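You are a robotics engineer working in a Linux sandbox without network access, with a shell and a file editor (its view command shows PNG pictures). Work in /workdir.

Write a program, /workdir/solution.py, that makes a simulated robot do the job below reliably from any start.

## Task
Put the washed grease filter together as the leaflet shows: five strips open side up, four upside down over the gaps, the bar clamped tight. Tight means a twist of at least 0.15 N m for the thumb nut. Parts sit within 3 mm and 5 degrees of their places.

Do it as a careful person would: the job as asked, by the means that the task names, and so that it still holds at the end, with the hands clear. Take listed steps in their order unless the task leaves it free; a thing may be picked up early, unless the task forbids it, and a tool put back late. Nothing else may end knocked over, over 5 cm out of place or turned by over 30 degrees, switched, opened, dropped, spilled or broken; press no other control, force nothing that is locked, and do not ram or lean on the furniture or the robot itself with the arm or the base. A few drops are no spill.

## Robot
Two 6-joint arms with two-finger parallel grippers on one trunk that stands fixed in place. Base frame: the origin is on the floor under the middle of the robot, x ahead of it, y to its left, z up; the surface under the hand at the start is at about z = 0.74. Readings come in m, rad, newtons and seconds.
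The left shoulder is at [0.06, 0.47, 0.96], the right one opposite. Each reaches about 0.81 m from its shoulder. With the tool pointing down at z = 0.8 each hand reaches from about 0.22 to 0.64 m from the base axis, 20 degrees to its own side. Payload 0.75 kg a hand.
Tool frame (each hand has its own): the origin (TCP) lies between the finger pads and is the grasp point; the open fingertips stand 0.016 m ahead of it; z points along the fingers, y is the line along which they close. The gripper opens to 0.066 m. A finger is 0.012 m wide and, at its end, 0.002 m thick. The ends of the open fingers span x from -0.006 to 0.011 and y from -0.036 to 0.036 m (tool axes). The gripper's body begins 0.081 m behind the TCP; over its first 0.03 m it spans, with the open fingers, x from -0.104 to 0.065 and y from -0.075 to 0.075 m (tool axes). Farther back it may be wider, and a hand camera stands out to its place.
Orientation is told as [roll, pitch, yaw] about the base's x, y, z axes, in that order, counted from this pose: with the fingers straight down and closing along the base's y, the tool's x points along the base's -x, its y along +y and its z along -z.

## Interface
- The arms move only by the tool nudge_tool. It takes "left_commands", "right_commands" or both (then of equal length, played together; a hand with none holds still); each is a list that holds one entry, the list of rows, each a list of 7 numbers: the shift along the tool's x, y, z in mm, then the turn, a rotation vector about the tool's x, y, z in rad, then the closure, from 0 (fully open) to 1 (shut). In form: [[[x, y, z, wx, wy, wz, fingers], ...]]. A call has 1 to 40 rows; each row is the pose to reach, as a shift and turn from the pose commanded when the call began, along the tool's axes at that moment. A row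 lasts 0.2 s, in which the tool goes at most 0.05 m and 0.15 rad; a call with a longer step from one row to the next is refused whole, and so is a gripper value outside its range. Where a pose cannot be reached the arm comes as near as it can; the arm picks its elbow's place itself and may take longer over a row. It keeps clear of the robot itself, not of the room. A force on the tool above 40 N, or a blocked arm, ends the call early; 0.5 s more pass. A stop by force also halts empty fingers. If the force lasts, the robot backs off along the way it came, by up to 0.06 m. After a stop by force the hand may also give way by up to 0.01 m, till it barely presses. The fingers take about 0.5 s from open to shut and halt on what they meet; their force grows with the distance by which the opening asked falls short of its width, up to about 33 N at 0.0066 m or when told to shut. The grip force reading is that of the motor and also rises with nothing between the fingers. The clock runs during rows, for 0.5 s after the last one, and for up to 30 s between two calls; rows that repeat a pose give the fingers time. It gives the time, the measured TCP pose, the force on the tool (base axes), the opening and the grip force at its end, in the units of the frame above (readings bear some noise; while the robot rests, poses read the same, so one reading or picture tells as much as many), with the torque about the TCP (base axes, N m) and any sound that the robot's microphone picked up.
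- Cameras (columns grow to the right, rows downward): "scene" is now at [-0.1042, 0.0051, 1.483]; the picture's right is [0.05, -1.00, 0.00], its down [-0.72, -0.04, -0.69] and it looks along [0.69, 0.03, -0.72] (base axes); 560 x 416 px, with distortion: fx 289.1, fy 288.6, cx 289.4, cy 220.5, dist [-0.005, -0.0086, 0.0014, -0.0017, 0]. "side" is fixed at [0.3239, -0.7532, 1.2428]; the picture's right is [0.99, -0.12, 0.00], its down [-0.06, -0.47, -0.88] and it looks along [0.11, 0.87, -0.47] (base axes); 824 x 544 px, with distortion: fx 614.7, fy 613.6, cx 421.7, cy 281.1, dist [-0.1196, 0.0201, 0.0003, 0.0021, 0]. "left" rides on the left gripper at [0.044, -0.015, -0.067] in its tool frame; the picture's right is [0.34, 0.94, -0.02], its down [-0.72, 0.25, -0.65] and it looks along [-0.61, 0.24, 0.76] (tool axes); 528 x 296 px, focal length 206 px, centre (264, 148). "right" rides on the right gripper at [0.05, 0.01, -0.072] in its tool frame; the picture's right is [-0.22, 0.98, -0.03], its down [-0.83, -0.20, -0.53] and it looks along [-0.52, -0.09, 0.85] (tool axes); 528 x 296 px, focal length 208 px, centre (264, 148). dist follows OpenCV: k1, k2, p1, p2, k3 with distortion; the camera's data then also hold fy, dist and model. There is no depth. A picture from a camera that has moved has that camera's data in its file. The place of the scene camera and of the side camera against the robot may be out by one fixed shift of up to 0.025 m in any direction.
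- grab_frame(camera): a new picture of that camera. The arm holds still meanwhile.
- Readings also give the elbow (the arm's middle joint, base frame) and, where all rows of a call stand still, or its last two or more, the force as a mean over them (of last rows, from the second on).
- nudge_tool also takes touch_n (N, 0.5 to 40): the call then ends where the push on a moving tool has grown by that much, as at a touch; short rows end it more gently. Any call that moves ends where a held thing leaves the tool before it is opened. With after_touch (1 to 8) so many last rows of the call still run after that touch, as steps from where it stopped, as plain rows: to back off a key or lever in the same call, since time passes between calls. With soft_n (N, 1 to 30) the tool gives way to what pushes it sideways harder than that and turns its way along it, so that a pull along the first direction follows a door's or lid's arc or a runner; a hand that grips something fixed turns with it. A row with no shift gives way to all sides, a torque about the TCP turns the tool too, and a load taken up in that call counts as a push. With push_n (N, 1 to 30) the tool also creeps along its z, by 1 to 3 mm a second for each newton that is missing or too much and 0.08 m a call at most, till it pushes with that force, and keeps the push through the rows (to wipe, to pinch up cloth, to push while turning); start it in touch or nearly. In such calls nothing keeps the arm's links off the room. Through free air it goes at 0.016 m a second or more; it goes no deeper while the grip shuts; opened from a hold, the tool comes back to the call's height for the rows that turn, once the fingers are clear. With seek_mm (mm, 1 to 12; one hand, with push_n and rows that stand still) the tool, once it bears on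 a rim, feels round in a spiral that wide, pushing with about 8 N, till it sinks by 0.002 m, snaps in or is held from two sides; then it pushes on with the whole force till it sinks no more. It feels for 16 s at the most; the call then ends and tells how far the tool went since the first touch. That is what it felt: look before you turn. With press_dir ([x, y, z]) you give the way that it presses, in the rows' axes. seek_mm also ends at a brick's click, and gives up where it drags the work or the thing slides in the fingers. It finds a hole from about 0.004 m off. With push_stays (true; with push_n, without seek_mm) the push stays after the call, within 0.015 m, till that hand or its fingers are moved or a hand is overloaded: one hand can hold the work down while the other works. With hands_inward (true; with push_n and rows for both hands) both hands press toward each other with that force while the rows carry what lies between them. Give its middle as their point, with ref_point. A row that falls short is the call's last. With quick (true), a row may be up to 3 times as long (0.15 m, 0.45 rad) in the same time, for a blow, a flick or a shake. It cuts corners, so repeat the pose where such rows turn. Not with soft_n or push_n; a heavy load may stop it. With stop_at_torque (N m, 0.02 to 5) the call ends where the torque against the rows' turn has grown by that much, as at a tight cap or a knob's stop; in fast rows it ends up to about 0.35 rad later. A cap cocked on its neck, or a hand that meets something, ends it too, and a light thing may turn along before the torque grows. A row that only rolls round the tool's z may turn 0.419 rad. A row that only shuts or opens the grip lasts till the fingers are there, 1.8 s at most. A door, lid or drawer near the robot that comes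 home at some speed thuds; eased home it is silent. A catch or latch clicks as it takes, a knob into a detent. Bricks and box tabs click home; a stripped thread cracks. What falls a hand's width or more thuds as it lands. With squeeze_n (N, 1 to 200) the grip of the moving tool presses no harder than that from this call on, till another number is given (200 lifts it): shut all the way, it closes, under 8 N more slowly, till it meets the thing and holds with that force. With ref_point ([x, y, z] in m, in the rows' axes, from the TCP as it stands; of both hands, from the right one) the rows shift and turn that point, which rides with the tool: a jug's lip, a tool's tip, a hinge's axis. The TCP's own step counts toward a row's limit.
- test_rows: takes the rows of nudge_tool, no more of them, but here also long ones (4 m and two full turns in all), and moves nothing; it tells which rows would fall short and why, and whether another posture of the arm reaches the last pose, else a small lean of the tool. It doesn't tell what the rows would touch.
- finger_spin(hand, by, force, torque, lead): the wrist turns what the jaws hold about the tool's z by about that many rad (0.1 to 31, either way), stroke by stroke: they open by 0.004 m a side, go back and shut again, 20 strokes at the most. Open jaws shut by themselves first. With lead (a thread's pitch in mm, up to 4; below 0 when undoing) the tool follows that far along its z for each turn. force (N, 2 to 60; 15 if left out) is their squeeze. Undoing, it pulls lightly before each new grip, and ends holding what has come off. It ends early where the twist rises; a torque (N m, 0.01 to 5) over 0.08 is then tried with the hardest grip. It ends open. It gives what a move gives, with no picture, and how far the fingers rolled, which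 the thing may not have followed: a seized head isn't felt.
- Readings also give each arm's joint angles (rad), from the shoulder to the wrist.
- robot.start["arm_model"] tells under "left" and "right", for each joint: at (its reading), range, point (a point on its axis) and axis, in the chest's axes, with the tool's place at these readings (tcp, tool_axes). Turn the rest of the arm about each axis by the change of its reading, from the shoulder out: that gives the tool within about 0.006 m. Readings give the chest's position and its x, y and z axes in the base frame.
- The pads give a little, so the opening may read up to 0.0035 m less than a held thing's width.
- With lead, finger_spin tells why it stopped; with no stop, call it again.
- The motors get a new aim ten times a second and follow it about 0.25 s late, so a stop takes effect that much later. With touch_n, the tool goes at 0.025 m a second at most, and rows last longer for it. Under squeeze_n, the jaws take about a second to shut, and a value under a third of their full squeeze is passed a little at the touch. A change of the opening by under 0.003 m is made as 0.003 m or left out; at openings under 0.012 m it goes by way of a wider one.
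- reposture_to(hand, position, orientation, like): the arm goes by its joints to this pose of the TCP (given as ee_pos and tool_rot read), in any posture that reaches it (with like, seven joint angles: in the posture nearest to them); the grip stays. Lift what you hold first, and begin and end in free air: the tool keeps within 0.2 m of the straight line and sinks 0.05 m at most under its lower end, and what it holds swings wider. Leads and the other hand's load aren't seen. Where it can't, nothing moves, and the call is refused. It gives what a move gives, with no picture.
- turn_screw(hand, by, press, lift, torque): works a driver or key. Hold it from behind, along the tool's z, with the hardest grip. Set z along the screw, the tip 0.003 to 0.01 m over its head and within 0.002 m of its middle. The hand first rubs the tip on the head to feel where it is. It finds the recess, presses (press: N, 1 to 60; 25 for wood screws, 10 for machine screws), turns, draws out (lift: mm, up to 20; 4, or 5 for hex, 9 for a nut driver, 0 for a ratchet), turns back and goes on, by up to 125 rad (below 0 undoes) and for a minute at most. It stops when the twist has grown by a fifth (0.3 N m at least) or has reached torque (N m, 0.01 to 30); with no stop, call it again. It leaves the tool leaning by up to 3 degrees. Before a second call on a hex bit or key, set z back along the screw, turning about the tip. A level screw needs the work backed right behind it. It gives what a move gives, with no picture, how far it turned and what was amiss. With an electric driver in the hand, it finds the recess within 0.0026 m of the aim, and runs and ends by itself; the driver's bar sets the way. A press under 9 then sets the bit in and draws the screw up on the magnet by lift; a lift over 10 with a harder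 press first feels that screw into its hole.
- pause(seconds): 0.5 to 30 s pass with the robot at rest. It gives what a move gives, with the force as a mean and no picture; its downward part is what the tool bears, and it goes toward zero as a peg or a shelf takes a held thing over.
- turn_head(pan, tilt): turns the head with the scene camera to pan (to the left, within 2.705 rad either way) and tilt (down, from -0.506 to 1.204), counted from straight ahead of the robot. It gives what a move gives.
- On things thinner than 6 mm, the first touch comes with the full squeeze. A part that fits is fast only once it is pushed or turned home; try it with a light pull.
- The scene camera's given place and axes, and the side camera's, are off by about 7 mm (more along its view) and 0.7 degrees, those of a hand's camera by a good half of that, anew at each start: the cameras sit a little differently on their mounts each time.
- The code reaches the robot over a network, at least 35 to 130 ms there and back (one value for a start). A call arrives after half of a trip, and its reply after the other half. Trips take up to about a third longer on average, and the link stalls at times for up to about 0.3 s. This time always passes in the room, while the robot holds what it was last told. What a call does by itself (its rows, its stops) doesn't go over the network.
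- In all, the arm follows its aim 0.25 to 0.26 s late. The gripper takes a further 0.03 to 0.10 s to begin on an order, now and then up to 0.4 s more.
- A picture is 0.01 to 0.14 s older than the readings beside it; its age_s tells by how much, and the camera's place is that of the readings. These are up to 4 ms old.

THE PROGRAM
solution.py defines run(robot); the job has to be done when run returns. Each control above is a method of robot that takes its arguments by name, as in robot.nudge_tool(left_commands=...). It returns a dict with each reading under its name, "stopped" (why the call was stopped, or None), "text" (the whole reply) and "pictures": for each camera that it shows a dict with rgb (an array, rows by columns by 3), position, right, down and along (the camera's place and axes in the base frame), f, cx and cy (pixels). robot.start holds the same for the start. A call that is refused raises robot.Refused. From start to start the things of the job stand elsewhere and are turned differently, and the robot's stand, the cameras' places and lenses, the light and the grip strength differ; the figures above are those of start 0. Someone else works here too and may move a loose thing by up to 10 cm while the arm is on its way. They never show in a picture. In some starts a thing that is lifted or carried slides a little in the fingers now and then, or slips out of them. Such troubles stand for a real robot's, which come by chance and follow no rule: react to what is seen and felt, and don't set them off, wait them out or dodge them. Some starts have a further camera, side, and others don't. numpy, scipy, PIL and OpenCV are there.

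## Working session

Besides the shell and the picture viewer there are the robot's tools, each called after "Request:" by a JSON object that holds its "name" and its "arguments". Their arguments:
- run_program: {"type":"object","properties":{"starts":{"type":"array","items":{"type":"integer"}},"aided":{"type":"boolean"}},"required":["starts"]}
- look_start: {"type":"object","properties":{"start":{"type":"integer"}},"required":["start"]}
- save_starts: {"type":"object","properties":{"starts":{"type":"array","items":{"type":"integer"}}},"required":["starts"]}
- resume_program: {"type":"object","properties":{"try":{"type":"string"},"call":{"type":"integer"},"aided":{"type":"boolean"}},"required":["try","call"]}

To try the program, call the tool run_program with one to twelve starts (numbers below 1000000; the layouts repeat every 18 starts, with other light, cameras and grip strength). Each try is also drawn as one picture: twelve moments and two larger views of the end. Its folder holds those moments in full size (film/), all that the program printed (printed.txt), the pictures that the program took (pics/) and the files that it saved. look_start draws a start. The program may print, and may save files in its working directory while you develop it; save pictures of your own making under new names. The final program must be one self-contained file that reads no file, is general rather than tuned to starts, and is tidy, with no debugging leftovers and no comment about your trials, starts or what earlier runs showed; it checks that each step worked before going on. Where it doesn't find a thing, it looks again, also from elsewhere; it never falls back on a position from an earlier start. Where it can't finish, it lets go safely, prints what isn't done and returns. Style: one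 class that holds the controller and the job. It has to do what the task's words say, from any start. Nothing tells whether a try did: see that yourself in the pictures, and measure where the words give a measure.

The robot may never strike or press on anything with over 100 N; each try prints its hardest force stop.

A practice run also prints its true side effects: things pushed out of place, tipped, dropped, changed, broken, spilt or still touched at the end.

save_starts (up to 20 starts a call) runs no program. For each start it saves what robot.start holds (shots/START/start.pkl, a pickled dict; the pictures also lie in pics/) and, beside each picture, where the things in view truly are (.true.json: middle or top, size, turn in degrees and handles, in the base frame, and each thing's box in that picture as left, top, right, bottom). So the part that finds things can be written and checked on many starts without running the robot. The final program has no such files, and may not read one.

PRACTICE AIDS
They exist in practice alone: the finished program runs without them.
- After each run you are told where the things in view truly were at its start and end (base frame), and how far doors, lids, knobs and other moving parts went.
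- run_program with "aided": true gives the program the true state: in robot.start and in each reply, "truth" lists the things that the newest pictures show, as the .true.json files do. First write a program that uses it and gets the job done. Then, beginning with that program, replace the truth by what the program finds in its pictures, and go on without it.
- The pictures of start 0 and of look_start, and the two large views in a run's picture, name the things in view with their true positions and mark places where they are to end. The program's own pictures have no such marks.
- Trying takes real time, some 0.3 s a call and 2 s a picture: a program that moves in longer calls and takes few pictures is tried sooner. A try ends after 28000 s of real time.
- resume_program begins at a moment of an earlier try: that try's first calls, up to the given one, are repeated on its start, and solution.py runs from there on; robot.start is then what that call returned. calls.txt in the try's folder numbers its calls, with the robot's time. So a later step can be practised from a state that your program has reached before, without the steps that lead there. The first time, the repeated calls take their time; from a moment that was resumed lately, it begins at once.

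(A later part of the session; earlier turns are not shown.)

View /workdir/runs/023_start16/film.png

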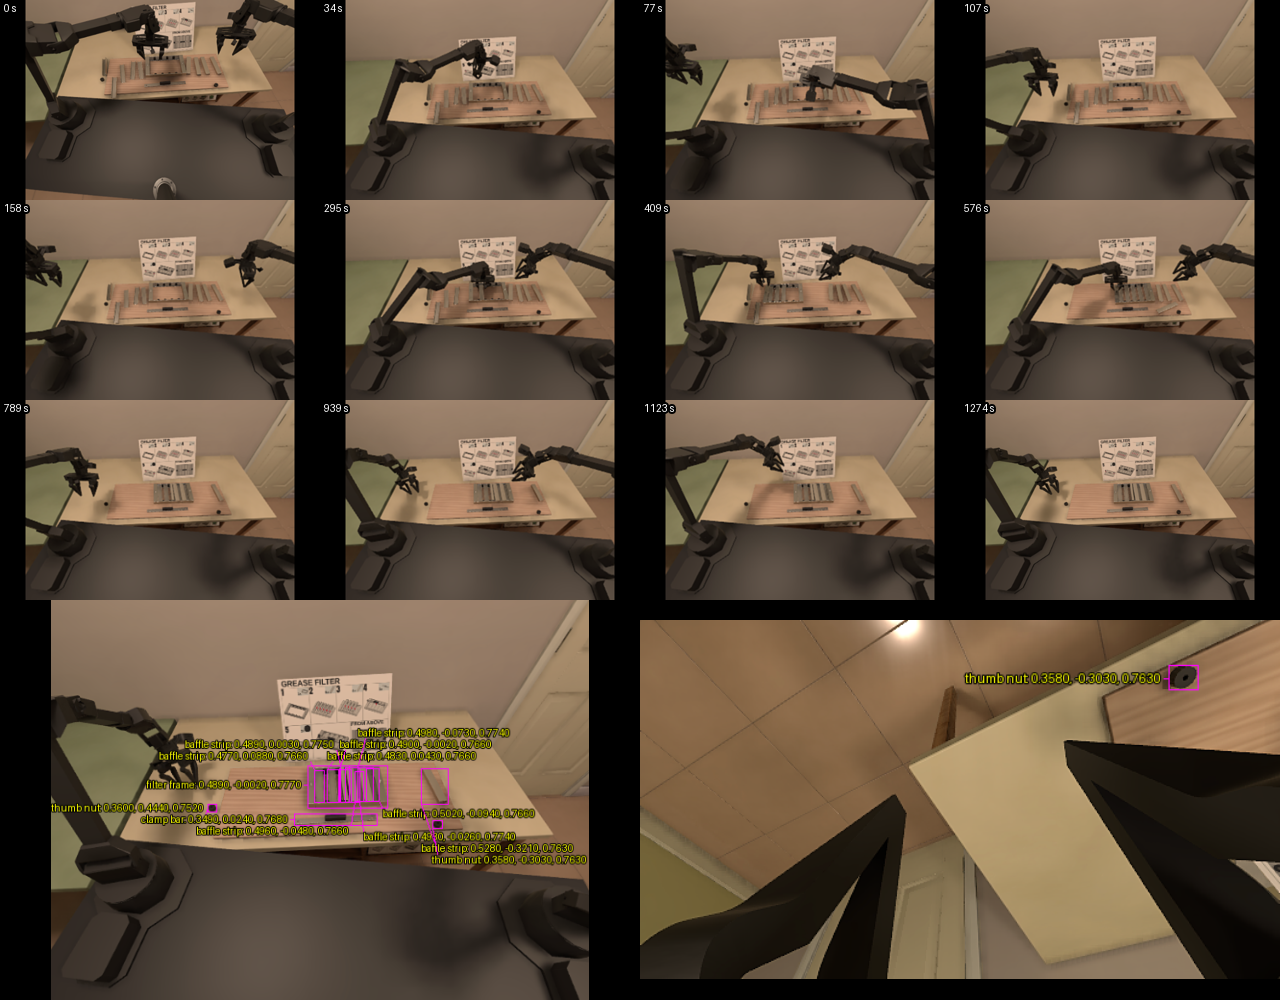

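```bash
cd /workdir; ls; wc -l src/*.py; cat src/a_geometry.py
```

```text
dev
pics
runs
shots
solution.py
src
start0
v
   460 src/a_geometry.py
   380 src/b_vision.py
   146 src/c_job.py
   171 src/d_motion.py
   262 src/e_find.py
   202 src/f_plan.py
   238 src/g_handle.py
   124 src/h_nuts.py
  1983 total
"""Puts a baffle grease filter together: nine strips, the clamp bar and two thumb nuts.

All parts are found by fitting edge models to pictures. The filter's frame and the robot's
own fingers serve as the targets on which the arms and the hand cameras are calibrated.
Poses are 4 x 4 matrices in the base frame, lengths are metres unless said otherwise.
"""
import functools
import itertools
from types import SimpleNamespace as Record

import cv2
import numpy as np
from scipy.optimize import least_squares, linear_sum_assignment
from scipy.spatial.transform import Rotation

HANDS = {"left": 1, "right": -1}
OTHER = {"left": "right", "right": "left"}
JOINTS = [0, 1, 3, 4, 5, 6]
DOWN = np.diag([-1.0, 1.0, -1.0, 1.0])
WRIST = 0.2
REACH = 0.58
FULL_REACH = 0.598
JOINT_MARGINS = np.array([0.12, 0.03, 0.12, 0.12, 0.12, 0.12])
DECK = Record(front=0.178, top=0.88, side=0.66, slope=0.55)
OPEN = 0.066
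TIP = np.array([0.0036, 0.0, 0.016])

# Twists on a nut in N m: the job asks for 0.15, and the rest allows for the readings' error.
TWIST = Record(felt=0.08, enough=0.19, aim=0.24)
# The tries at putting a part in: how far it slips lengthwise, and how wide it is wiggled.
INSERTIONS = ((0.0027, 0.0), (0.0037, 0.001), (0.0017, 0.0015), (0.0047, 0.002), (0.0027, 0.003))
MAX_SETBACKS = 16

# The filter's proportions. Its size is measured, as a factor on these.
PITCH = 0.05
FRAME = Record(x=0.1461, y=0.0912, top=0.0281, inner_x=0.11685, inner_y=0.08645, ledge_y=0.06915,
               ledge=0.00235, block_y=0.07585, block_top=0.0259, stud_x=0.1315, stud_r=0.0026,
               stud_top=0.048, lower=0.0034, upper=0.0117, bar=0.03, thread=0.0405, tight=0.0345)
STRIP = Record(x=0.0852, y=0.0154, z=0.0082, wall=0.0009, width=0.0319)
BAR = Record(x=0.1455, y=0.0115, top=0.003, grip_x=0.036, grip_y=0.0066, grip_top=0.0262,
             hole_r=0.004)
NUT = Record(r=0.0131, hub=0.0046, top=0.017, hole_r=0.0032, lead=0.001, step=0.25, press=0.005)
BOARD = Record(x=0.407, y=0.1535, z=0.0117)

# Camera stations for the left hand; the right one's are their mirror images.
# On the frame: the aim's shift along it, the eye's offset from the aim, the hand's yaw.
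CALIBRATION_VIEWS = ((0.03, -0.12, 0.05, 0.32, 0.0), (0.06, -0.02, 0.1, 0.24, 0.5),
                     (0.02, -0.18, 0.02, 0.2, -0.2), (0.05, -0.08, 0.2, 0.24, -1.2),
                     (0.05, -0.02, 0.06, 0.24, -1.7), (0.04, -0.08, 0.04, 0.27, 1.5),
                     (0.04, -0.02, 0.06, 0.28, 2.6), (0.02, -0.08, 0.0, 0.25, 3.2),
                     (0.04, -0.1, 0.14, 0.26, 0.3))
# On a stud: the eye's offset from it and the hand's yaw.
STUD_VIEWS = ((-0.17, 0.06, 0.15, -0.3), (0.0, 0.17, 0.19, -1.3))
# Over the table: the aim's x and y, how far ahead of it the eye is, the hand's yaw.
SURVEY_VIEWS = ((0.25, 0.1, 0.03, 0.0), (0.42, 0.08, -0.06, 0.0), (0.57, 0.08, -0.14, 0.0),
                (0.25, 0.3, 0.02, -1.4), (0.42, 0.22, 0.0, -1.4), (0.55, 0.32, -0.04, -1.4),
                (0.42, 0.42, 0.0, -1.4), (0.24, 0.42, 0.02, 0.0), (0.38, 0.34, -0.03, 0.0),
                (0.58, 0.44, -0.08, 0.0), (0.23, 0.57, 0.1, 0.0), (0.45, 0.57, -0.04, 0.0),
                (0.66, 0.28, -0.12, 0.0))
WORK_AREA = ((0.1, 0.8), (-0.65, 0.75))

# What the planner counts for things, in units of about one awkward grasp.
COST = Record(pinch=1.0, slant=2.5, mishap=1.5, easy=2.2, relay=2.5, slide=2.5, out_of_reach=8.0)


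# ---------------------------------------------------------------- poses

def rigid(rotation, position):
    matrix = np.eye(4)
    matrix[:3, :3], matrix[:3, 3] = rotation, position
    return matrix


def shift(x=0.0, y=0.0, z=0.0):
    return rigid(np.eye(3), (x, y, z))


def turn(x=0.0, y=0.0, z=0.0):
    return rigid(cv2.Rodrigues(np.array([x, y, z], float))[0], 0.0)


def inverse(pose):
    return rigid(pose[:3, :3].T, -pose[:3, :3].T @ pose[:3, 3])


def from_vector(vector):
    return shift(*vector[:3]) @ turn(*vector[3:])


def to_vector(pose):
    return np.r_[pose[:3, 3], Rotation.from_matrix(pose[:3, :3]).as_rotvec()]


def apply(pose, points):
    return np.asarray(points) @ pose[:3, :3].T + pose[:3, 3]


def adjoint(pose):
    """Carries small shifts and turns from the axes of pose into the axes it is given in."""
    rotation = pose[:3, :3]
    return np.block([[rotation, np.cross(pose[:3, 3], rotation.T).T], [np.zeros((3, 3)), rotation]])


def between(start, end, share):
    return start @ from_vector(share * to_vector(inverse(start) @ end))


def line(start, end, step=0.008):
    count = int(norm((end - start)[:3, 3]) / step) + 1
    return [between(start, end, (k + 1) / count) for k in range(count)]


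def heading(pose):
    return np.arctan2(pose[1, 0], pose[0, 0])


def level_at(pose, height):
    return shift(*pose[:2, 3], height) @ turn(z=heading(pose))


def norm(vectors):
    return np.linalg.norm(vectors, axis=-1)


def unit(vectors):
    return vectors / (norm(vectors)[..., None] + 1e-12)


def spread(across, up, lean, swing, pose=None):
    """The root of a pose's covariance in its own axes, told about its z or else the vertical."""
    root = np.diag([across, across, up, lean, lean, swing])
    return root if pose is None else adjoint(rigid(pose[:3, :3].T, 0.0)) @ root


# ---------------------------------------------------------------- kinematics

def chain_of(start, hand):
    model, chest = start["arm_model"][hand], np.array(start["chest position"])
    axes = Rotation.from_matrix(np.array(model["tool_axes"]).T).as_matrix()
    return Record(at=np.array(model["at"])[JOINTS], limits=np.array(model["range"])[JOINTS],
                  points=np.array(model["point"])[JOINTS] + chest,
                  axes=unit(np.array(model["axis"])[JOINTS]),
                  tool=rigid(axes, np.array(model["tcp"]) + chest))


def forward(chain, angles, with_jacobian=False):
    pose, axes, points = np.eye(4), [], []
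    for axis, point, angle in zip(chain.axes, chain.points, angles - chain.at):
        axes.append(pose[:3, :3] @ axis)
        points.append(apply(pose, point))
        rotation = cv2.Rodrigues(axis * angle)[0]
        pose = pose @ rigid(rotation, point - rotation @ point)
    pose = pose @ chain.tool
    if not with_jacobian:
        return pose
    return pose, np.c_[np.cross(axes, pose[:3, 3] - points), axes].T


def backward(chain, pose, angles):
    """The joint angles near the given ones that bring the tool to pose."""
    for _ in range(40):
        reached, jacobian = forward(chain, angles, True)
        error = np.r_[(pose - reached)[:3, 3], to_vector(pose @ inverse(reached))[3:]]
        if np.abs(error).max() < 1e-6:
            break
        step = np.linalg.solve(jacobian.T @ jacobian + 1e-6 * np.eye(6), jacobian.T @ error)
        angles = angles + step / max(1.0, np.abs(step).max() / 0.5)
    return angles


def parking_pose(hand):
    return shift(0.26, 0.55 * HANDS[hand], 1.05) @ DOWN


def wrist_of(pose):
    return pose[:3, 3] - WRIST * pose[:3, 2]


def stretch(chain, pose):
    return norm(wrist_of(pose) - chain.points[1])


def in_range(chain, angles, margin):
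    return ((angles > chain.limits[:, 0] + margin) & (angles < chain.limits[:, 1] - margin)).all()


def body_clearance(points):
    """How far the nearest of some points is ahead of the robot's deck and shoulders."""
    x, y, z = np.moveaxis(points, -1, 0)
    return np.min(x - DECK.front + DECK.slope * (z - DECK.top).clip(min=0), axis=-1,
                  initial=1.0, where=np.abs(y) < DECK.side)


def give(chain, angles):
    """How far each joint hangs off its aim, and how far friction lets it trail, in rad."""
    load = 0.042 * max(norm((wrist_of(forward(chain, angles)) - chain.points[1])[:2]) - 0.2, 0.07)
    return (np.array([0.0, 0.005 + load, 0.011, 0.0, 0.001, 0.0]),
            np.array([0.004, load, 0.008, 0.003, 0.002, 0.006]))


def posture(chain, pose, reach, margin):
    """Joint angles for pose with the elbow up and the wrist bent down, or None."""
    if not 0.15 < stretch(chain, pose) < reach:
        return None
    way = wrist_of(pose) - chain.points[1]
    angles = np.array([np.arctan2(way[1], way[0]) * chain.axes[0, 2], 0.3, 1.4, 0.0, 1.4, 0.0])
    reached, jacobian = forward(chain, angles, True)
    angles[5] = to_vector(pose @ inverse(reached))[3:] @ jacobian[3:, 5]
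    angles = backward(chain, pose, angles)
    angles[5] = (angles[5] + np.pi) % (2 * np.pi) - np.pi
    exact = np.abs(forward(chain, angles) - pose).max() < 1e-4
    usual = abs(angles[3]) < 1.4 and angles[4] > 0.3
    return angles if exact and usual and in_range(chain, angles, margin) else None


# ---------------------------------------------------------------- shapes

def box(x, y, z):
    return np.sort(np.array([x, y, z], float).T, axis=0)


def corners(solid):
    return np.array(list(itertools.product(*solid.T)))


def box_edges(solid):
    return [(a, b) for a, b in itertools.combinations(corners(solid), 2) if (a != b).sum() == 1]


def ring(x, z, radius, count):
    angles = np.linspace(0, 2 * np.pi, count + 1)
    radius = 2 * radius / (1 + np.cos(np.pi / count))
    points = np.c_[x + radius * np.cos(angles), radius * np.sin(angles), np.full(count + 1, z)]
    return list(zip(points, points[1:]))


def shape_of(edges, solids, size=1.0, rods=(), dark=()):
    """Edges, the boxes that hide them, upright rods (x, radius, foot, top) and black spots."""
    edges = size * np.array(edges, float)
    blocks = [*solids, *(box((x - r, x + r), (-r, r), heights) for x, r, *heights in rods)]
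    return Record(edges=edges, solids=size * np.reshape(solids, (-1, 2, 3)), blocks=size * np.array(blocks),
                  rods=size * np.reshape(rods, (-1, 4)), dark=size * np.reshape(dark, (-1, 3)),
                  bounds=np.array([edges.min((0, 1)) * (1, 1, 0), edges.max((0, 1))]))


def frame_shape(size):
    f, edges, solids, rods = FRAME, [], [], []
    outline = [(-0.00805, f.ledge), (-0.00805, 0.0211), (-0.00585, f.block_top),
               (0.00585, f.block_top), (0.00805, 0.0211), (0.00805, f.ledge)]
    for side in (-1, 1):
        x, y, inner_x, inner_y = side * np.array([f.x, f.y, f.inner_x, f.inner_y])
        solids += [box((inner_x, x), (-y, y), (0, f.top)), box((-x, x), (inner_y, y), (0, f.top)),
                   box((-x, x), (side * f.ledge_y, y), (0, f.ledge))]
        for b, z in ((f.inner_y, f.top), (f.ledge_y, 0)):
            edges.append(((inner_x, -b, z), (inner_x, b, z)))
        for b, z in ((inner_y, f.top), (inner_y, f.ledge), (side * f.ledge_y, f.ledge)):
            edges.append(((-inner_x, b, z), (inner_x, b, z)))
        for a in (-inner_x, inner_x):
            edges += [((a, inner_y, f.ledge), (a, inner_y, f.top)),
                      ((a, inner_y, f.ledge), (a, side * f.ledge_y, f.ledge))]
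        for middle in (np.arange(4) - 1.5) * PITCH:
            face = np.array([(middle + a, side * f.block_y, z) for a, z in outline])
            back = np.array([(middle + a, inner_y, z) for a, z in outline])
            edges += [(ends[k - 1], ends[k]) for ends in (face, back) for k in range(6)]
            edges += [(face[k], back[k]) for k in (0, 2, 3, 5)]
            solids += [box((middle - a, middle + a), (side * f.block_y, y), (0, z))
                       for a, z in outline[3:5]]
        rods.append((side * f.stud_x, f.stud_r, f.top, f.stud_top))
        edges += ring(side * f.stud_x, f.stud_top, f.stud_r, 6)
    return shape_of(edges + box_edges(box((-f.x, f.x), (-f.y, f.y), (0, f.top))), solids, size, rods)


def strip_shape(size, roll=0.0):
    """A channel along x, open side up unless rolled over."""
    x, y, z, wall = STRIP.x, STRIP.y, STRIP.z, STRIP.wall
    edges, solids = [], [box((-x, x), (-y, y), (-z, wall - z))]
    for side in (-1, 1):
        solids.append(box((-x, x), (side * y, side * (y - wall)), (-z, z)))
        edges += [((-x, side * b, c), (x, side * b, c))
                  for b, c in ((y, z), (y, -z), (y - wall, wall - z))]
        for b, c in ((y, -z),) if roll else ((y, -z), (y - wall, wall - z)):
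            end = [(side * x, *corner) for corner in ((-b, z), (-b, c), (b, c), (b, z))]
            edges += zip(end, end[1:])
    edges, solids = apply(turn(x=roll), edges), np.sort(apply(turn(x=roll), solids), axis=1)
    foot = (0, 0, edges[..., 2].min())
    edges, solids = edges - foot, solids - foot
    return shape_of(edges[edges[..., 2].min(1) > 0.002] if roll else edges, solids, size)


def bar_shape(size):
    """A flat plate along x with two holes and a black grip."""
    solids = [box((-BAR.x, BAR.x), (-BAR.y, BAR.y), (0, BAR.top)),
              box((-BAR.grip_x, BAR.grip_x), (-BAR.grip_y, BAR.grip_y), (BAR.top, BAR.grip_top))]
    edges = [(a, b) for solid in solids for a, b in box_edges(solid) if a[2] > 0]
    for side in (-1, 1):
        edges += ring(side * FRAME.stud_x, BAR.top, BAR.hole_r, 8)
    return shape_of(edges, solids, size, dark=[(x, 0, 0.02) for x in (-0.025, 0, 0.025)])


def nut_shape(size):
    """A knurled disc that stands on a narrow hub."""
    edges = ring(0, NUT.hub, NUT.r, 20) + ring(0, NUT.top, NUT.r, 20) + ring(0, NUT.top, NUT.hole_r, 8)
    dark = [(x, y, 0.011) for x in (-0.005, 0.005) for y in (-0.005, 0.005)]
    return shape_of(edges, [], size, [(0, NUT.r, NUT.hub, NUT.top)], dark)


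def board_shape(x, y):
    """The board, together with the table under it."""
    solid = box((-x, x), (-y, y), (-0.2, 0))
    return shape_of(box_edges(solid), [solid])


def finger_hulls(gap):
    """Convex pieces that wrap the fingers, in the tool's axes."""
    wedge = [(x, y, 16) for x in (-1.5, 8.5) for y in (0, 2.3)]
    wedge += [(x, y, -46) for x in (-24, 21.5) for y in (5, 29)]
    heel = [(x, y, z) for y in (4, 29)
            for x, z in ((16, -24), (27, -40), (29, -46), (27, -54), (24, -64), (-30, -64), (-26, -46))]
    return [(np.array(piece) / 1000 + (0, gap / 2, 0)) * (1, side, 1)
            for piece in (wedge, heel) for side in (-1, 1)]


def body_hulls():
    """Boxes that wrap the rest of a hand: slide, wrist, bracket and camera."""
    return [corners(box(*sides)) / 1000 for sides in (
        ((-28, 28), (-77, 77), (-105, -62)), ((-40, 32), (-35, 35), (-230, -100)),
        ((-106, -25), (-28, 28), (-135, -81)), ((25, 72), (-32, 32), (-96, -62)))]


def finger_outline(gap):
    """Points on the fingers' silhouette and its directions, with the finger to one same side."""
    points, directions = [], []
    for side in (-1, 1):
        path = np.array([(-21.1, 5.5, -39.9), (-1.2, 0, 16), (8.4, 0, 16), (8.4, 2.2, 16),
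                         (14.7, 15.5, -14.9)])
        path = (path / 1000 + (0, gap / 2, 0)) * (1, side, 1)
        for a, b, count in zip(path, path[1:], (30, 8, 0, 24)):
            points += [a + (b - a) * t for t in np.linspace(0.12, 0.9, count)]
            directions += [side * unit(a - b)] * count
    return np.array(points), np.array(directions)


def lattice(solid, spacing):
    return np.array(list(itertools.product(
        *(np.linspace(a, b, int((b - a) / spacing) + 2) for a, b in solid.T))))


@functools.cache
def hand_points(gap):
    """Points on a hand's surface, the fingertips' first."""
    points = [(TIP[0] + x, side * (gap / 2 + y), TIP[2] - back)
              for back in (0, 0.003, 0.006, 0.009, 0.012, 0.016, 0.02, 0.026, 0.034, 0.045, 0.06)
              for x in (-0.0048 - 0.36 * back, 0, 0.0048 + 0.21 * back)
              for y in (0, 0.0022 + 0.43 * back) for side in (-1, 1)]
    return np.concatenate([points, *(lattice(hull[[0, -1]], 0.04) for hull in body_hulls())])


def distances(points, pose, solids):
    """How far points are from the nearest of some boxes; below nought inside."""
    local = np.moveaxis(apply(inverse(pose), points), -1, 0)
    return np.min([np.max([np.abs(x - (a + b) / 2) - (b - a) / 2 for x, a, b in zip(local, *solid)], 0)
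                   for solid in solids], axis=0)


def placed(poses, points):
    """The points as each of many poses places them."""
    poses = np.asarray(poses)
    return points @ poses[..., :3, :3].swapaxes(-1, -2) + poses[..., None, :3, 3]


def footprint(shape, spacing=0.016):
    return lattice(shape.bounds * (1, 1, 0), spacing)[::2]


def outline(thing):
    return apply(thing.pose, footprint(thing.shape))


def middle(thing):
    return apply(thing.pose, thing.shape.bounds.mean(0))


def ground_gap(points, thing):
    """The least distance, seen from above, of each row of points from a thing."""
    column = thing.shape.bounds + [[0, 0, -1], [0, 0, 1]]
    return distances(points, level_at(thing.pose, 0.75), [column]).min(-1)


def grasps_at(places, depths, headings, width, slant=0.0, spare=0.0075):
    """Tool poses in a part's axes, with the fingertips some depth under a place. Where the hand
    comes in at a sideways slant, the part squares up to the fingers as they close."""
    attitudes = [(lean, 0) for lean in (0, -0.16, 0.16, -0.32, 0.32, -0.48, 0.48, -0.68, 0.68)]
    attitudes += [(0, roll) for roll in (-slant, slant) if slant]
    grasps = []
    for (x, y, top, cost), depth, angle in itertools.product(places, depths, headings):
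        place = shift(x, y, top - depth) @ turn(z=angle)
        for lean, roll in attitudes:
            tool = turn(y=lean) @ DOWN @ shift(*-TIP)
            grasps.append(Record(
                pose=place @ tool, approach=place @ turn(x=roll) @ tool, lean=lean, depth=depth,
                width=width, opening=width + spare,
                cost=cost + 7 * lean ** 2 + 1.2 * (depth < depths[0]) + COST.slant * bool(roll)))
    return grasps


def kinds_of(size):
    """For each kind of part its shape, its grasps and the turns that leave it as it is."""
    half, full = (0, np.pi), np.arange(16) * np.pi / 8

    def along_strip(y, cost):
        return [(size * x, size * y, size * 2 * STRIP.z, cost + 900 * x * x)
                for x in np.arange(-3, 4) * 0.015]

    across = grasps_at(along_strip(0, 0), (0.011, 0.007), half, size * STRIP.width, 0.2)
    by_wall = grasps_at(along_strip(-STRIP.y, COST.pinch) + along_strip(STRIP.y, COST.pinch),
                        (0.011, 0.007), half, 0.0013, 0.35, 0.0112)
    by_grip = grasps_at([(size * x, 0, size * BAR.grip_top, 3000 * x * x) for x in np.arange(-2, 3) * 0.01],
                        (0.016, 0.01), half, size * 2 * BAR.grip_y, 0.3, 0.01)
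    by_rim = grasps_at([(0, 0, size * NUT.top, 0)], (0.01, 0.006), full, size * 2 * NUT.r, 0, 0.011)
    by_end = grasps_at([(size * side * FRAME.stud_x, size * y, size * FRAME.top, 200 * y * y)
                        for side in (-1, 1) for y in (-0.07, -0.05, -0.03, 0.03, 0.05, 0.07)],
                       (0.0062,), (-np.pi / 2, np.pi / 2), size * (FRAME.x - FRAME.inner_x))
    return {name: Record(name=name, shape=shape, grasps=grasps, turns=[turn(z=a) for a in turns],
                         costs=np.array([grasp.cost for grasp in grasps]),
                         wrists=np.array([wrist_of(grasp.pose) for grasp in grasps]),
                         hands=np.array([apply(g.approach, hand_points(g.opening)) for g in grasps]))
            for name, shape, grasps, turns in (
                ("lower strip", strip_shape(size), across + by_wall, half),
                ("upper strip", strip_shape(size, np.pi), across, half),
                ("bar", bar_shape(size), by_grip, half),
                ("nut", nut_shape(size), by_rim, full),
                ("frame", frame_shape(size), by_end, (0,)))}


def way_in(depth, tilt, slip, wiggle):
    """A part's poses on its way into a seat, in the seat's axes. A strip is tilted one way or the
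    other: it dips one end in and slips that up to the wall, so that the other end goes clear."""
    marks = np.cumsum([0, 3, 13 if wiggle else 3, 3, 2])
    courses = ((-slip - 0.002, -slip - 0.002, slip, slip, 0),
               (0.01, 0, -0.001, -0.01, -0.01) if tilt else (0.005, 0, -0.003, -0.007, -0.008),
               (0.07, 0.07, 0.07, 0.05, 0.05), wiggle * np.array([0, 0.4, 1, 0, 0]))
    way = []
    for k in range(marks[-1] + 1):
        x, z, pitch, radius = (np.interp(k, marks, course) for course in courses)
        way.append(shift(tilt * x if tilt else radius * np.cos(k), radius * np.sin(k), depth + z)
                   @ turn(y=tilt * pitch))
    return np.array(way + [shift(z=-0.002)])


def seats_of(size):
    """The parts' places in the frame in the leaflet's order, and how deep each goes in."""
    rows = (("lower strip", np.arange(-2, 3) * PITCH, FRAME.lower, FRAME.top),
            ("upper strip", np.arange(-1.5, 2) * PITCH, FRAME.upper, FRAME.top),
            ("bar", [0], FRAME.bar, FRAME.stud_top),
            ("nut", [-FRAME.stud_x, FRAME.stud_x], FRAME.thread, FRAME.stud_top))
    return [Record(name=name, pose=shift(size * x, 0, size * z) @ turn(z=np.pi / 2 * ("strip" in name)),
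                   depth=size * (mouth - z), part=None, turned=0.0, twist=0.0)
            for name, places, z, mouth in rows for x in places]
```

```bash
cd /workdir; cat src/g_handle.py
```

```text
    # ------------------------------------------------------------ handling

    def inspect(self, hand, part, grasp):
        """Looks at a loose part from aside and from just above; tells if it has hardly moved."""
        was = middle(part)
        aside = part.pose[:3, 1] * np.sign(part.pose[:3, 1] @ (self.arms[hand].chain.points[1] - was))
        views = self.tour(hand, [(was, 0.09 * aside + (0, 0, 0.18), np.arctan2(-aside[1], -aside[0]))])
        self.travel(hand, shift(z=0.04) @ part.pose @ grasp.approach)
        views.append(self.look(hand))
        self.relocate(views, part)
        proof = min(part.proof * right_way_up(views, part),
                    0.1 + support(views[-1:], part.shape, part.pose, self.around(part)))
        DEBUG('   found', ERR(self, part), '%.2f %.2f' % (part.proof, proof), 'moved %.1f' % (norm(middle(part) - was) * 1000))  #D
        if proof < 0.5 or not self.rests(part) or self.overlaps(part):
            self.phantoms.append((part.kind.name, was))
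            self.parts = self.things(self.frame, part)
            raise Setback(f"the {part.kind.name} isn't where it was")
        return norm(middle(part) - was) < 0.006

    def grip(self, hand, part, grasp):
        """Goes down round a part and grips it."""
        arm, goal = self.arms[hand], part.pose @ grasp.approach
        above = part.pose @ shift(z=grasp.depth + 0.008) @ grasp.approach
        arm.closure = 1 - grasp.opening / OPEN
        self.follow(hand, line(self.tool(hand), above))
        self.settle(hand, above, (0.0012, 0.0012, 0.003))
        self.follow(hand, line(above, goal, 0.005))
        DEBUG('   down', ((self.tool(hand) - goal)[:3, 3] * 1000).round(1))  #D
        if (self.tool(hand) - goal)[2, 3] > 0.004:
            raise Setback(f"the fingers didn't get down round the {part.kind.name}")
        self.set_gap(hand, 0)
        DEBUG('   gap %.1f of %.1f' % (self.gap(hand) * 1000, grasp.width * 1000), self.reading[hand + '_grasp_force'])  #D
        if not -0.005 < self.gap(hand) - grasp.width < 0.003:
            self.phantoms.append((part.kind.name, middle(part)))
            raise Setback(f"the fingers didn't close on the {part.kind.name}")
        arm.part, arm.grasp, arm.refuge = part, grasp, self.tool(hand)
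        arm.hold = inverse(self.tool(hand)) @ goal @ inverse(grasp.pose)
        arm.hold[1, 3] = inverse(grasp.pose)[1, 3]

    def grip_on_frame(self, hand, part, grasp):
        """Grips the frame or what is fast on it, after a look from just above."""
        self.travel(hand, shift(z=0.04) @ part.pose @ grasp.pose)
        self.track_frame(self.look_with_both(), 0.004)
        self.grip(hand, part, grasp)

    def let_go(self, hand):
        arm = self.arms[hand]
        arm.part = None
        self.set_gap(hand, arm.grasp.opening - 0.001)
        self.follow(hand, line(self.tool(hand), shift(z=0.035) @ self.tool(hand), 0.005))
        arm.closure = 0.0

    def check_hold(self, hand, views):
        """Sees how the part lies in the hand, also if it has slid there."""
        arm, part, tool = self.arms[hand], self.arms[hand].part, self.tool(hand)
        for view in views:
            view.pose = tool @ inverse(view.tools[hand]) @ view.pose
        slack = np.diag([0.0012, 0.0007, 0.0015, 0.004 + 0.8 * arm.grasp.width, 0.05, 0.01])
        root = adjoint(inverse(arm.hold) @ shift(*TIP)) @ slack
        guesses = [(tool @ arm.hold, root * factors)
                   for factors in (1, (5, 1, 3, 3, 3, 1), (13, 1, 2, 1, 1, 1))]
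        DUMP(self, hand, views)  #D
        proof, part.pose = best_fit(views, part.shape, guesses, self.things(part), 0.04)
        DEBUG('   hold %.2f' % proof, (to_vector(shift(*-TIP) @ inverse(self.tool(hand)) @ part.pose @ inverse(arm.hold) @ shift(*TIP)) * 1000).round(1), ERR(self, part))  #D
        if proof < 0.42:
            raise Setback(f"the {part.kind.name} isn't seen in the hand")
        arm.hold = inverse(tool) @ part.pose

    def size_up(self, hand, seat, within):
        """Comes down to just over a seat and sees how the frame and the held part truly lie. The
        other hand looks while the part is high, so that its ends stand out from the frame."""
        arm, other, place = self.arms[hand], OTHER[hand], self.seat_pose(seat)[:3, 3]
        tool, side = self.frame.pose @ within @ arm.grasp.pose, HANDS[other]
        hull = apply(arm.hold, np.concatenate(arm.part.shape.edges))
        low = apply(tool @ arm.hold, corners(arm.part.shape.bounds))[:, 2].min()
        tool = shift(z=place[2] + seat.depth + 0.01 - low) @ tool
        self.travel(hand, shift(z=0.05) @ tool)
        self.watch(other, place)
        own, views = [self.look(hand)], [self.look(other)]
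        self.follow(hand, line(self.tool(hand), tool))
        own.append(self.look(hand))
        if seat.name == "bar":
            stud = apply(self.frame.pose, self.size * np.r_[side * FRAME.stud_x, 0, FRAME.stud_top])
            views += self.tour(other, [(stud, (x, side * y, z), side * yaw)
                                       for x, y, z, yaw in STUD_VIEWS])
        bare = [without(view, apply(view.tools[hand], hull)) for view in own + views]
        self.track_frame(bare)
        self.fit_frame(bare[:2], 0.001)
        DEBUG('   own', *self.note)  #D
        for view, clear in zip(views, bare[2:]):
            root = 3 * self.play(view, self.frame.pose)
            seen = refine([clear], self.frame.shape, self.frame.pose, root, self.lying())
            view.pose = self.frame.pose @ inverse(seen.pose) @ view.pose
        self.check_hold(hand, own[1:] + views)

    def centre(self, hand, tool):
        """Centres a part in a seat that leaves it play, and lets it go. The fingers go to their
        place open and shut there: holding on, the arm would strain and spring aside afterwards."""
        arm = self.arms[hand]
        arm.part = None
        self.set_gap(hand, arm.grasp.opening)
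        self.settle(hand, shift(z=0.002) @ tool, (0.004, 0.0005, 0.004))
        self.set_gap(hand, 0)
        self.let_go(hand)

    def seek(self, hand, seat):
        """Feels for the stud with the nut that bears on it. Lets go if it went on, and tells so."""
        arm = self.arms[hand]
        self.send(hand, [arm.command] * 2, may_stop=True, push_n=8, seek_mm=4)
        DEBUG(self.reading['text'].split('head pan')[1], ((self.tool(hand) @ arm.hold - self.seat_pose(seat))[:3, 3] * 1000).round(1), self.reading[hand + '_contact_force'])  #D
        arm.command = self.read_pose(hand)
        if (self.tool(hand) @ arm.hold - self.seat_pose(seat))[2, 3] < 0.004:
            arm.part = None
            self.set_gap(hand, arm.grasp.opening, may_stop=True)
        self.withdraw(hand)
        return arm.part is None

    def lower(self, hand, way, lag):
        """Takes the held part along a way into its seat, and tells whether it went all the way."""
        arm = self.arms[hand]
        ends = apply(arm.hold, 0.8 * arm.part.shape.bounds * (1, 0, 0))
        self.settle(hand, way[0], (0.0008, 0.0008, 0.002), ends)
        for stage, limit in ((way[1:-1], lag), (line(way[-2], way[-1], 0.004), 0.006)):
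            self.follow(hand, stage)
            DEBUG('   in', ((self.tool(hand) - stage[-1])[:3, 3] * 1000).round(1), self.reading[hand + '_contact_force'])  #D
            if (self.tool(hand) - stage[-1])[2, 3] > min(limit, 0.006):
                return False
        return True

    def insert(self, hand, seat, within):
        """Lowers the held part into its seat; if it catches, looks again and wiggles it in."""
        arm = self.arms[hand]
        for attempt, (slip, wiggle) in enumerate(INSERTIONS):
            self.size_up(hand, seat, within)
            goal = self.frame.pose @ within
            ways = [goal @ way_in(seat.depth, tilt, slip, wiggle) @ inverse(arm.hold)
                    for tilt in ((-1, 1) if "strip" in seat.name else (0,))]
            ways = [way for way in ways
                    if all(self.posture(hand, way[k], FULL_REACH) is not None for k in (0, -1))]
            if not ways:
                raise Setback(f"the {seat.name} has turned too far in the fingers")
            ways.sort(key=lambda way: max(stretch(arm.chain, way[0]), 0.56) + 0.02 * way[0, 2, 2])
            if self.lower(hand, ways[attempt // 2 % len(ways)], 0.0038 + wiggle):
                if seat.name == "upper strip":
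                    return self.centre(hand, goal @ inverse(arm.hold))
                return self.let_go(hand)
            if seat.name == "nut" and self.seek(hand, seat):
                return None
        raise Setback(f"the {seat.name} won't go into its place")

    def lay_down(self, hand, tool):
        """Sets the held part down with the tool at this pose."""
        arm = self.arms[hand]
        self.travel(hand, shift(z=0.015) @ tool)
        self.follow(hand, line(self.tool(hand), shift(z=-0.002) @ tool, 0.004))
        arm.part.pose = tool @ arm.hold
        self.let_go(hand)

    def slide_frame(self, hand, goal):
        arm = self.arms[hand]
        self.follow(hand, line(self.tool(hand), goal @ inverse(arm.hold), 0.006))
        self.move_frame_to(level_at(self.tool(hand) @ arm.hold, self.level))
        self.let_go(hand)
        self.track_frame(self.look_over(hand, self.frame.pose[:3, 3]), 0.008)

    def look_over(self, hand, place):
        """Pictures of a place on the frame, from two sides and from where the other hand is."""
        target, side = (place + self.frame.pose[:3, 3]) / 2, HANDS[hand]
        views = self.tour(hand, [(target, (-0.12, 0.0, 0.2), 0.0), (target, (-0.03, 0.13 * side, 0.21), 0.0)])
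        return views + [self.look(OTHER[hand])]

    def review(self, views):
        """Checks the fitted parts that are on top or just under the bar; one that doesn't sit well
        counts as loose, and so does what lies on it."""
        filled = [seat for seat in self.seats if seat.part]
        top = filled[-1].name if filled else None
        for seat in filled:
            if seat.turned or seat.name not in (("upper strip", top) if top == "bar" else (top,)):
                continue
            part, place = seat.part, self.seat_pose(seat)
            guesses = [(place, np.diag([0.001, 0.002, 0.0005, 0.01, 0.005, 0.02])),
                       (shift(z=0.007) @ place, np.diag([0.003, 0.003, 0.005, 0.06, 0.08, 0.03]))]
            part.proof, part.pose = best_fit(views, part.shape, guesses, self.things(part), 0.07)
            play = 0.004 if seat.name != "upper strip" else 0.0027 if top == "bar" else 0.0016
            offset = inverse(place) @ part.pose
            if part.proof < 0.45:
                seat.part, self.parts = None, self.things(self.frame, part)
            elif abs(offset[1, 3]) > play or not self.lies_in(part, seat):
                seat.part = None
            elif self.stages() and self.stages()[0][0].pose[2, 3] < seat.pose[2, 3]:
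                seat.part = None
            DEBUG('   seated' if seat.part else '   UNSEATED', '%.2f' % part.proof, (to_vector(offset) * 1000).round(1), TRUE(self, seat))  #D

    def relay(self, move):
        """Takes a part to another spot on the board."""
        hand, part, arm = move.hand, move.part, self.arms[move.hand]
        self.grip(hand, part, move.grasp)
        arm.refuge = move.goal @ move.grasp.pose
        self.travel(hand, shift(z=0.055) @ arm.refuge)
        self.check_hold(hand, self.look_with_both())
        tool = move.goal @ inverse(arm.hold)
        self.lay_down(hand, arm.refuge if self.posture(hand, tool, FULL_REACH) is None else tool)
        part.pose, part.relays = move.goal, part.relays + 1

    def fit(self, move):
        """Puts a part into its seat, or centres one that is there, and sees how it sits."""
        hand, part, seat = move.hand, move.part, move.seat
        within = inverse(self.frame.pose) @ move.goal
        if self.lies_in(part, seat):
            self.track_frame([self.look(hand)])
            self.grip(hand, part, move.grasp)
            goal = max((self.seat_pose(seat) @ turning for turning in part.kind.turns),
                       key=lambda goal: goal[:3, 0] @ part.pose[:3, 0])
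            self.centre(hand, goal @ move.grasp.pose)
        else:
            self.grip(hand, part, move.grasp)
            self.insert(hand, seat, within)
        seat.part, part.pose = part, self.seat_pose(seat)
        views = self.look_over(hand, move.goal[:3, 3])
        self.track_frame(views)
        self.review(views)

    def make(self, move):
        hand, part, seat, grasp = move.hand, move.part, move.seat, move.grasp
        DEBUG('MOVE', part.kind.name, hand, 'cost %.1f lean %.2f' % (move.cost, move.grasp.lean), (apply(move.grasp.pose, TIP) * 1000).round(), 'seat %.0f' % (seat.pose[0, 3] * 1000) if seat else move.goal[:2, 3], 'call', len(self.robot.log)); SAVE(self)  #D
        self.watch(OTHER[hand], move.goal[:3, 3], part.pose @ grasp.pose, move.goal @ grasp.pose)
        if part is not self.frame and not self.inspect(hand, part, grasp):
            return
        self.mishaps.append(wrist_of(part.pose @ grasp.pose))
        if part is self.frame:
            self.grip_on_frame(hand, part, grasp)
            self.slide_frame(hand, move.goal)
        elif seat is None:
            self.relay(move)
        else:
            self.fit(move)
        self.mishaps.pop()
```

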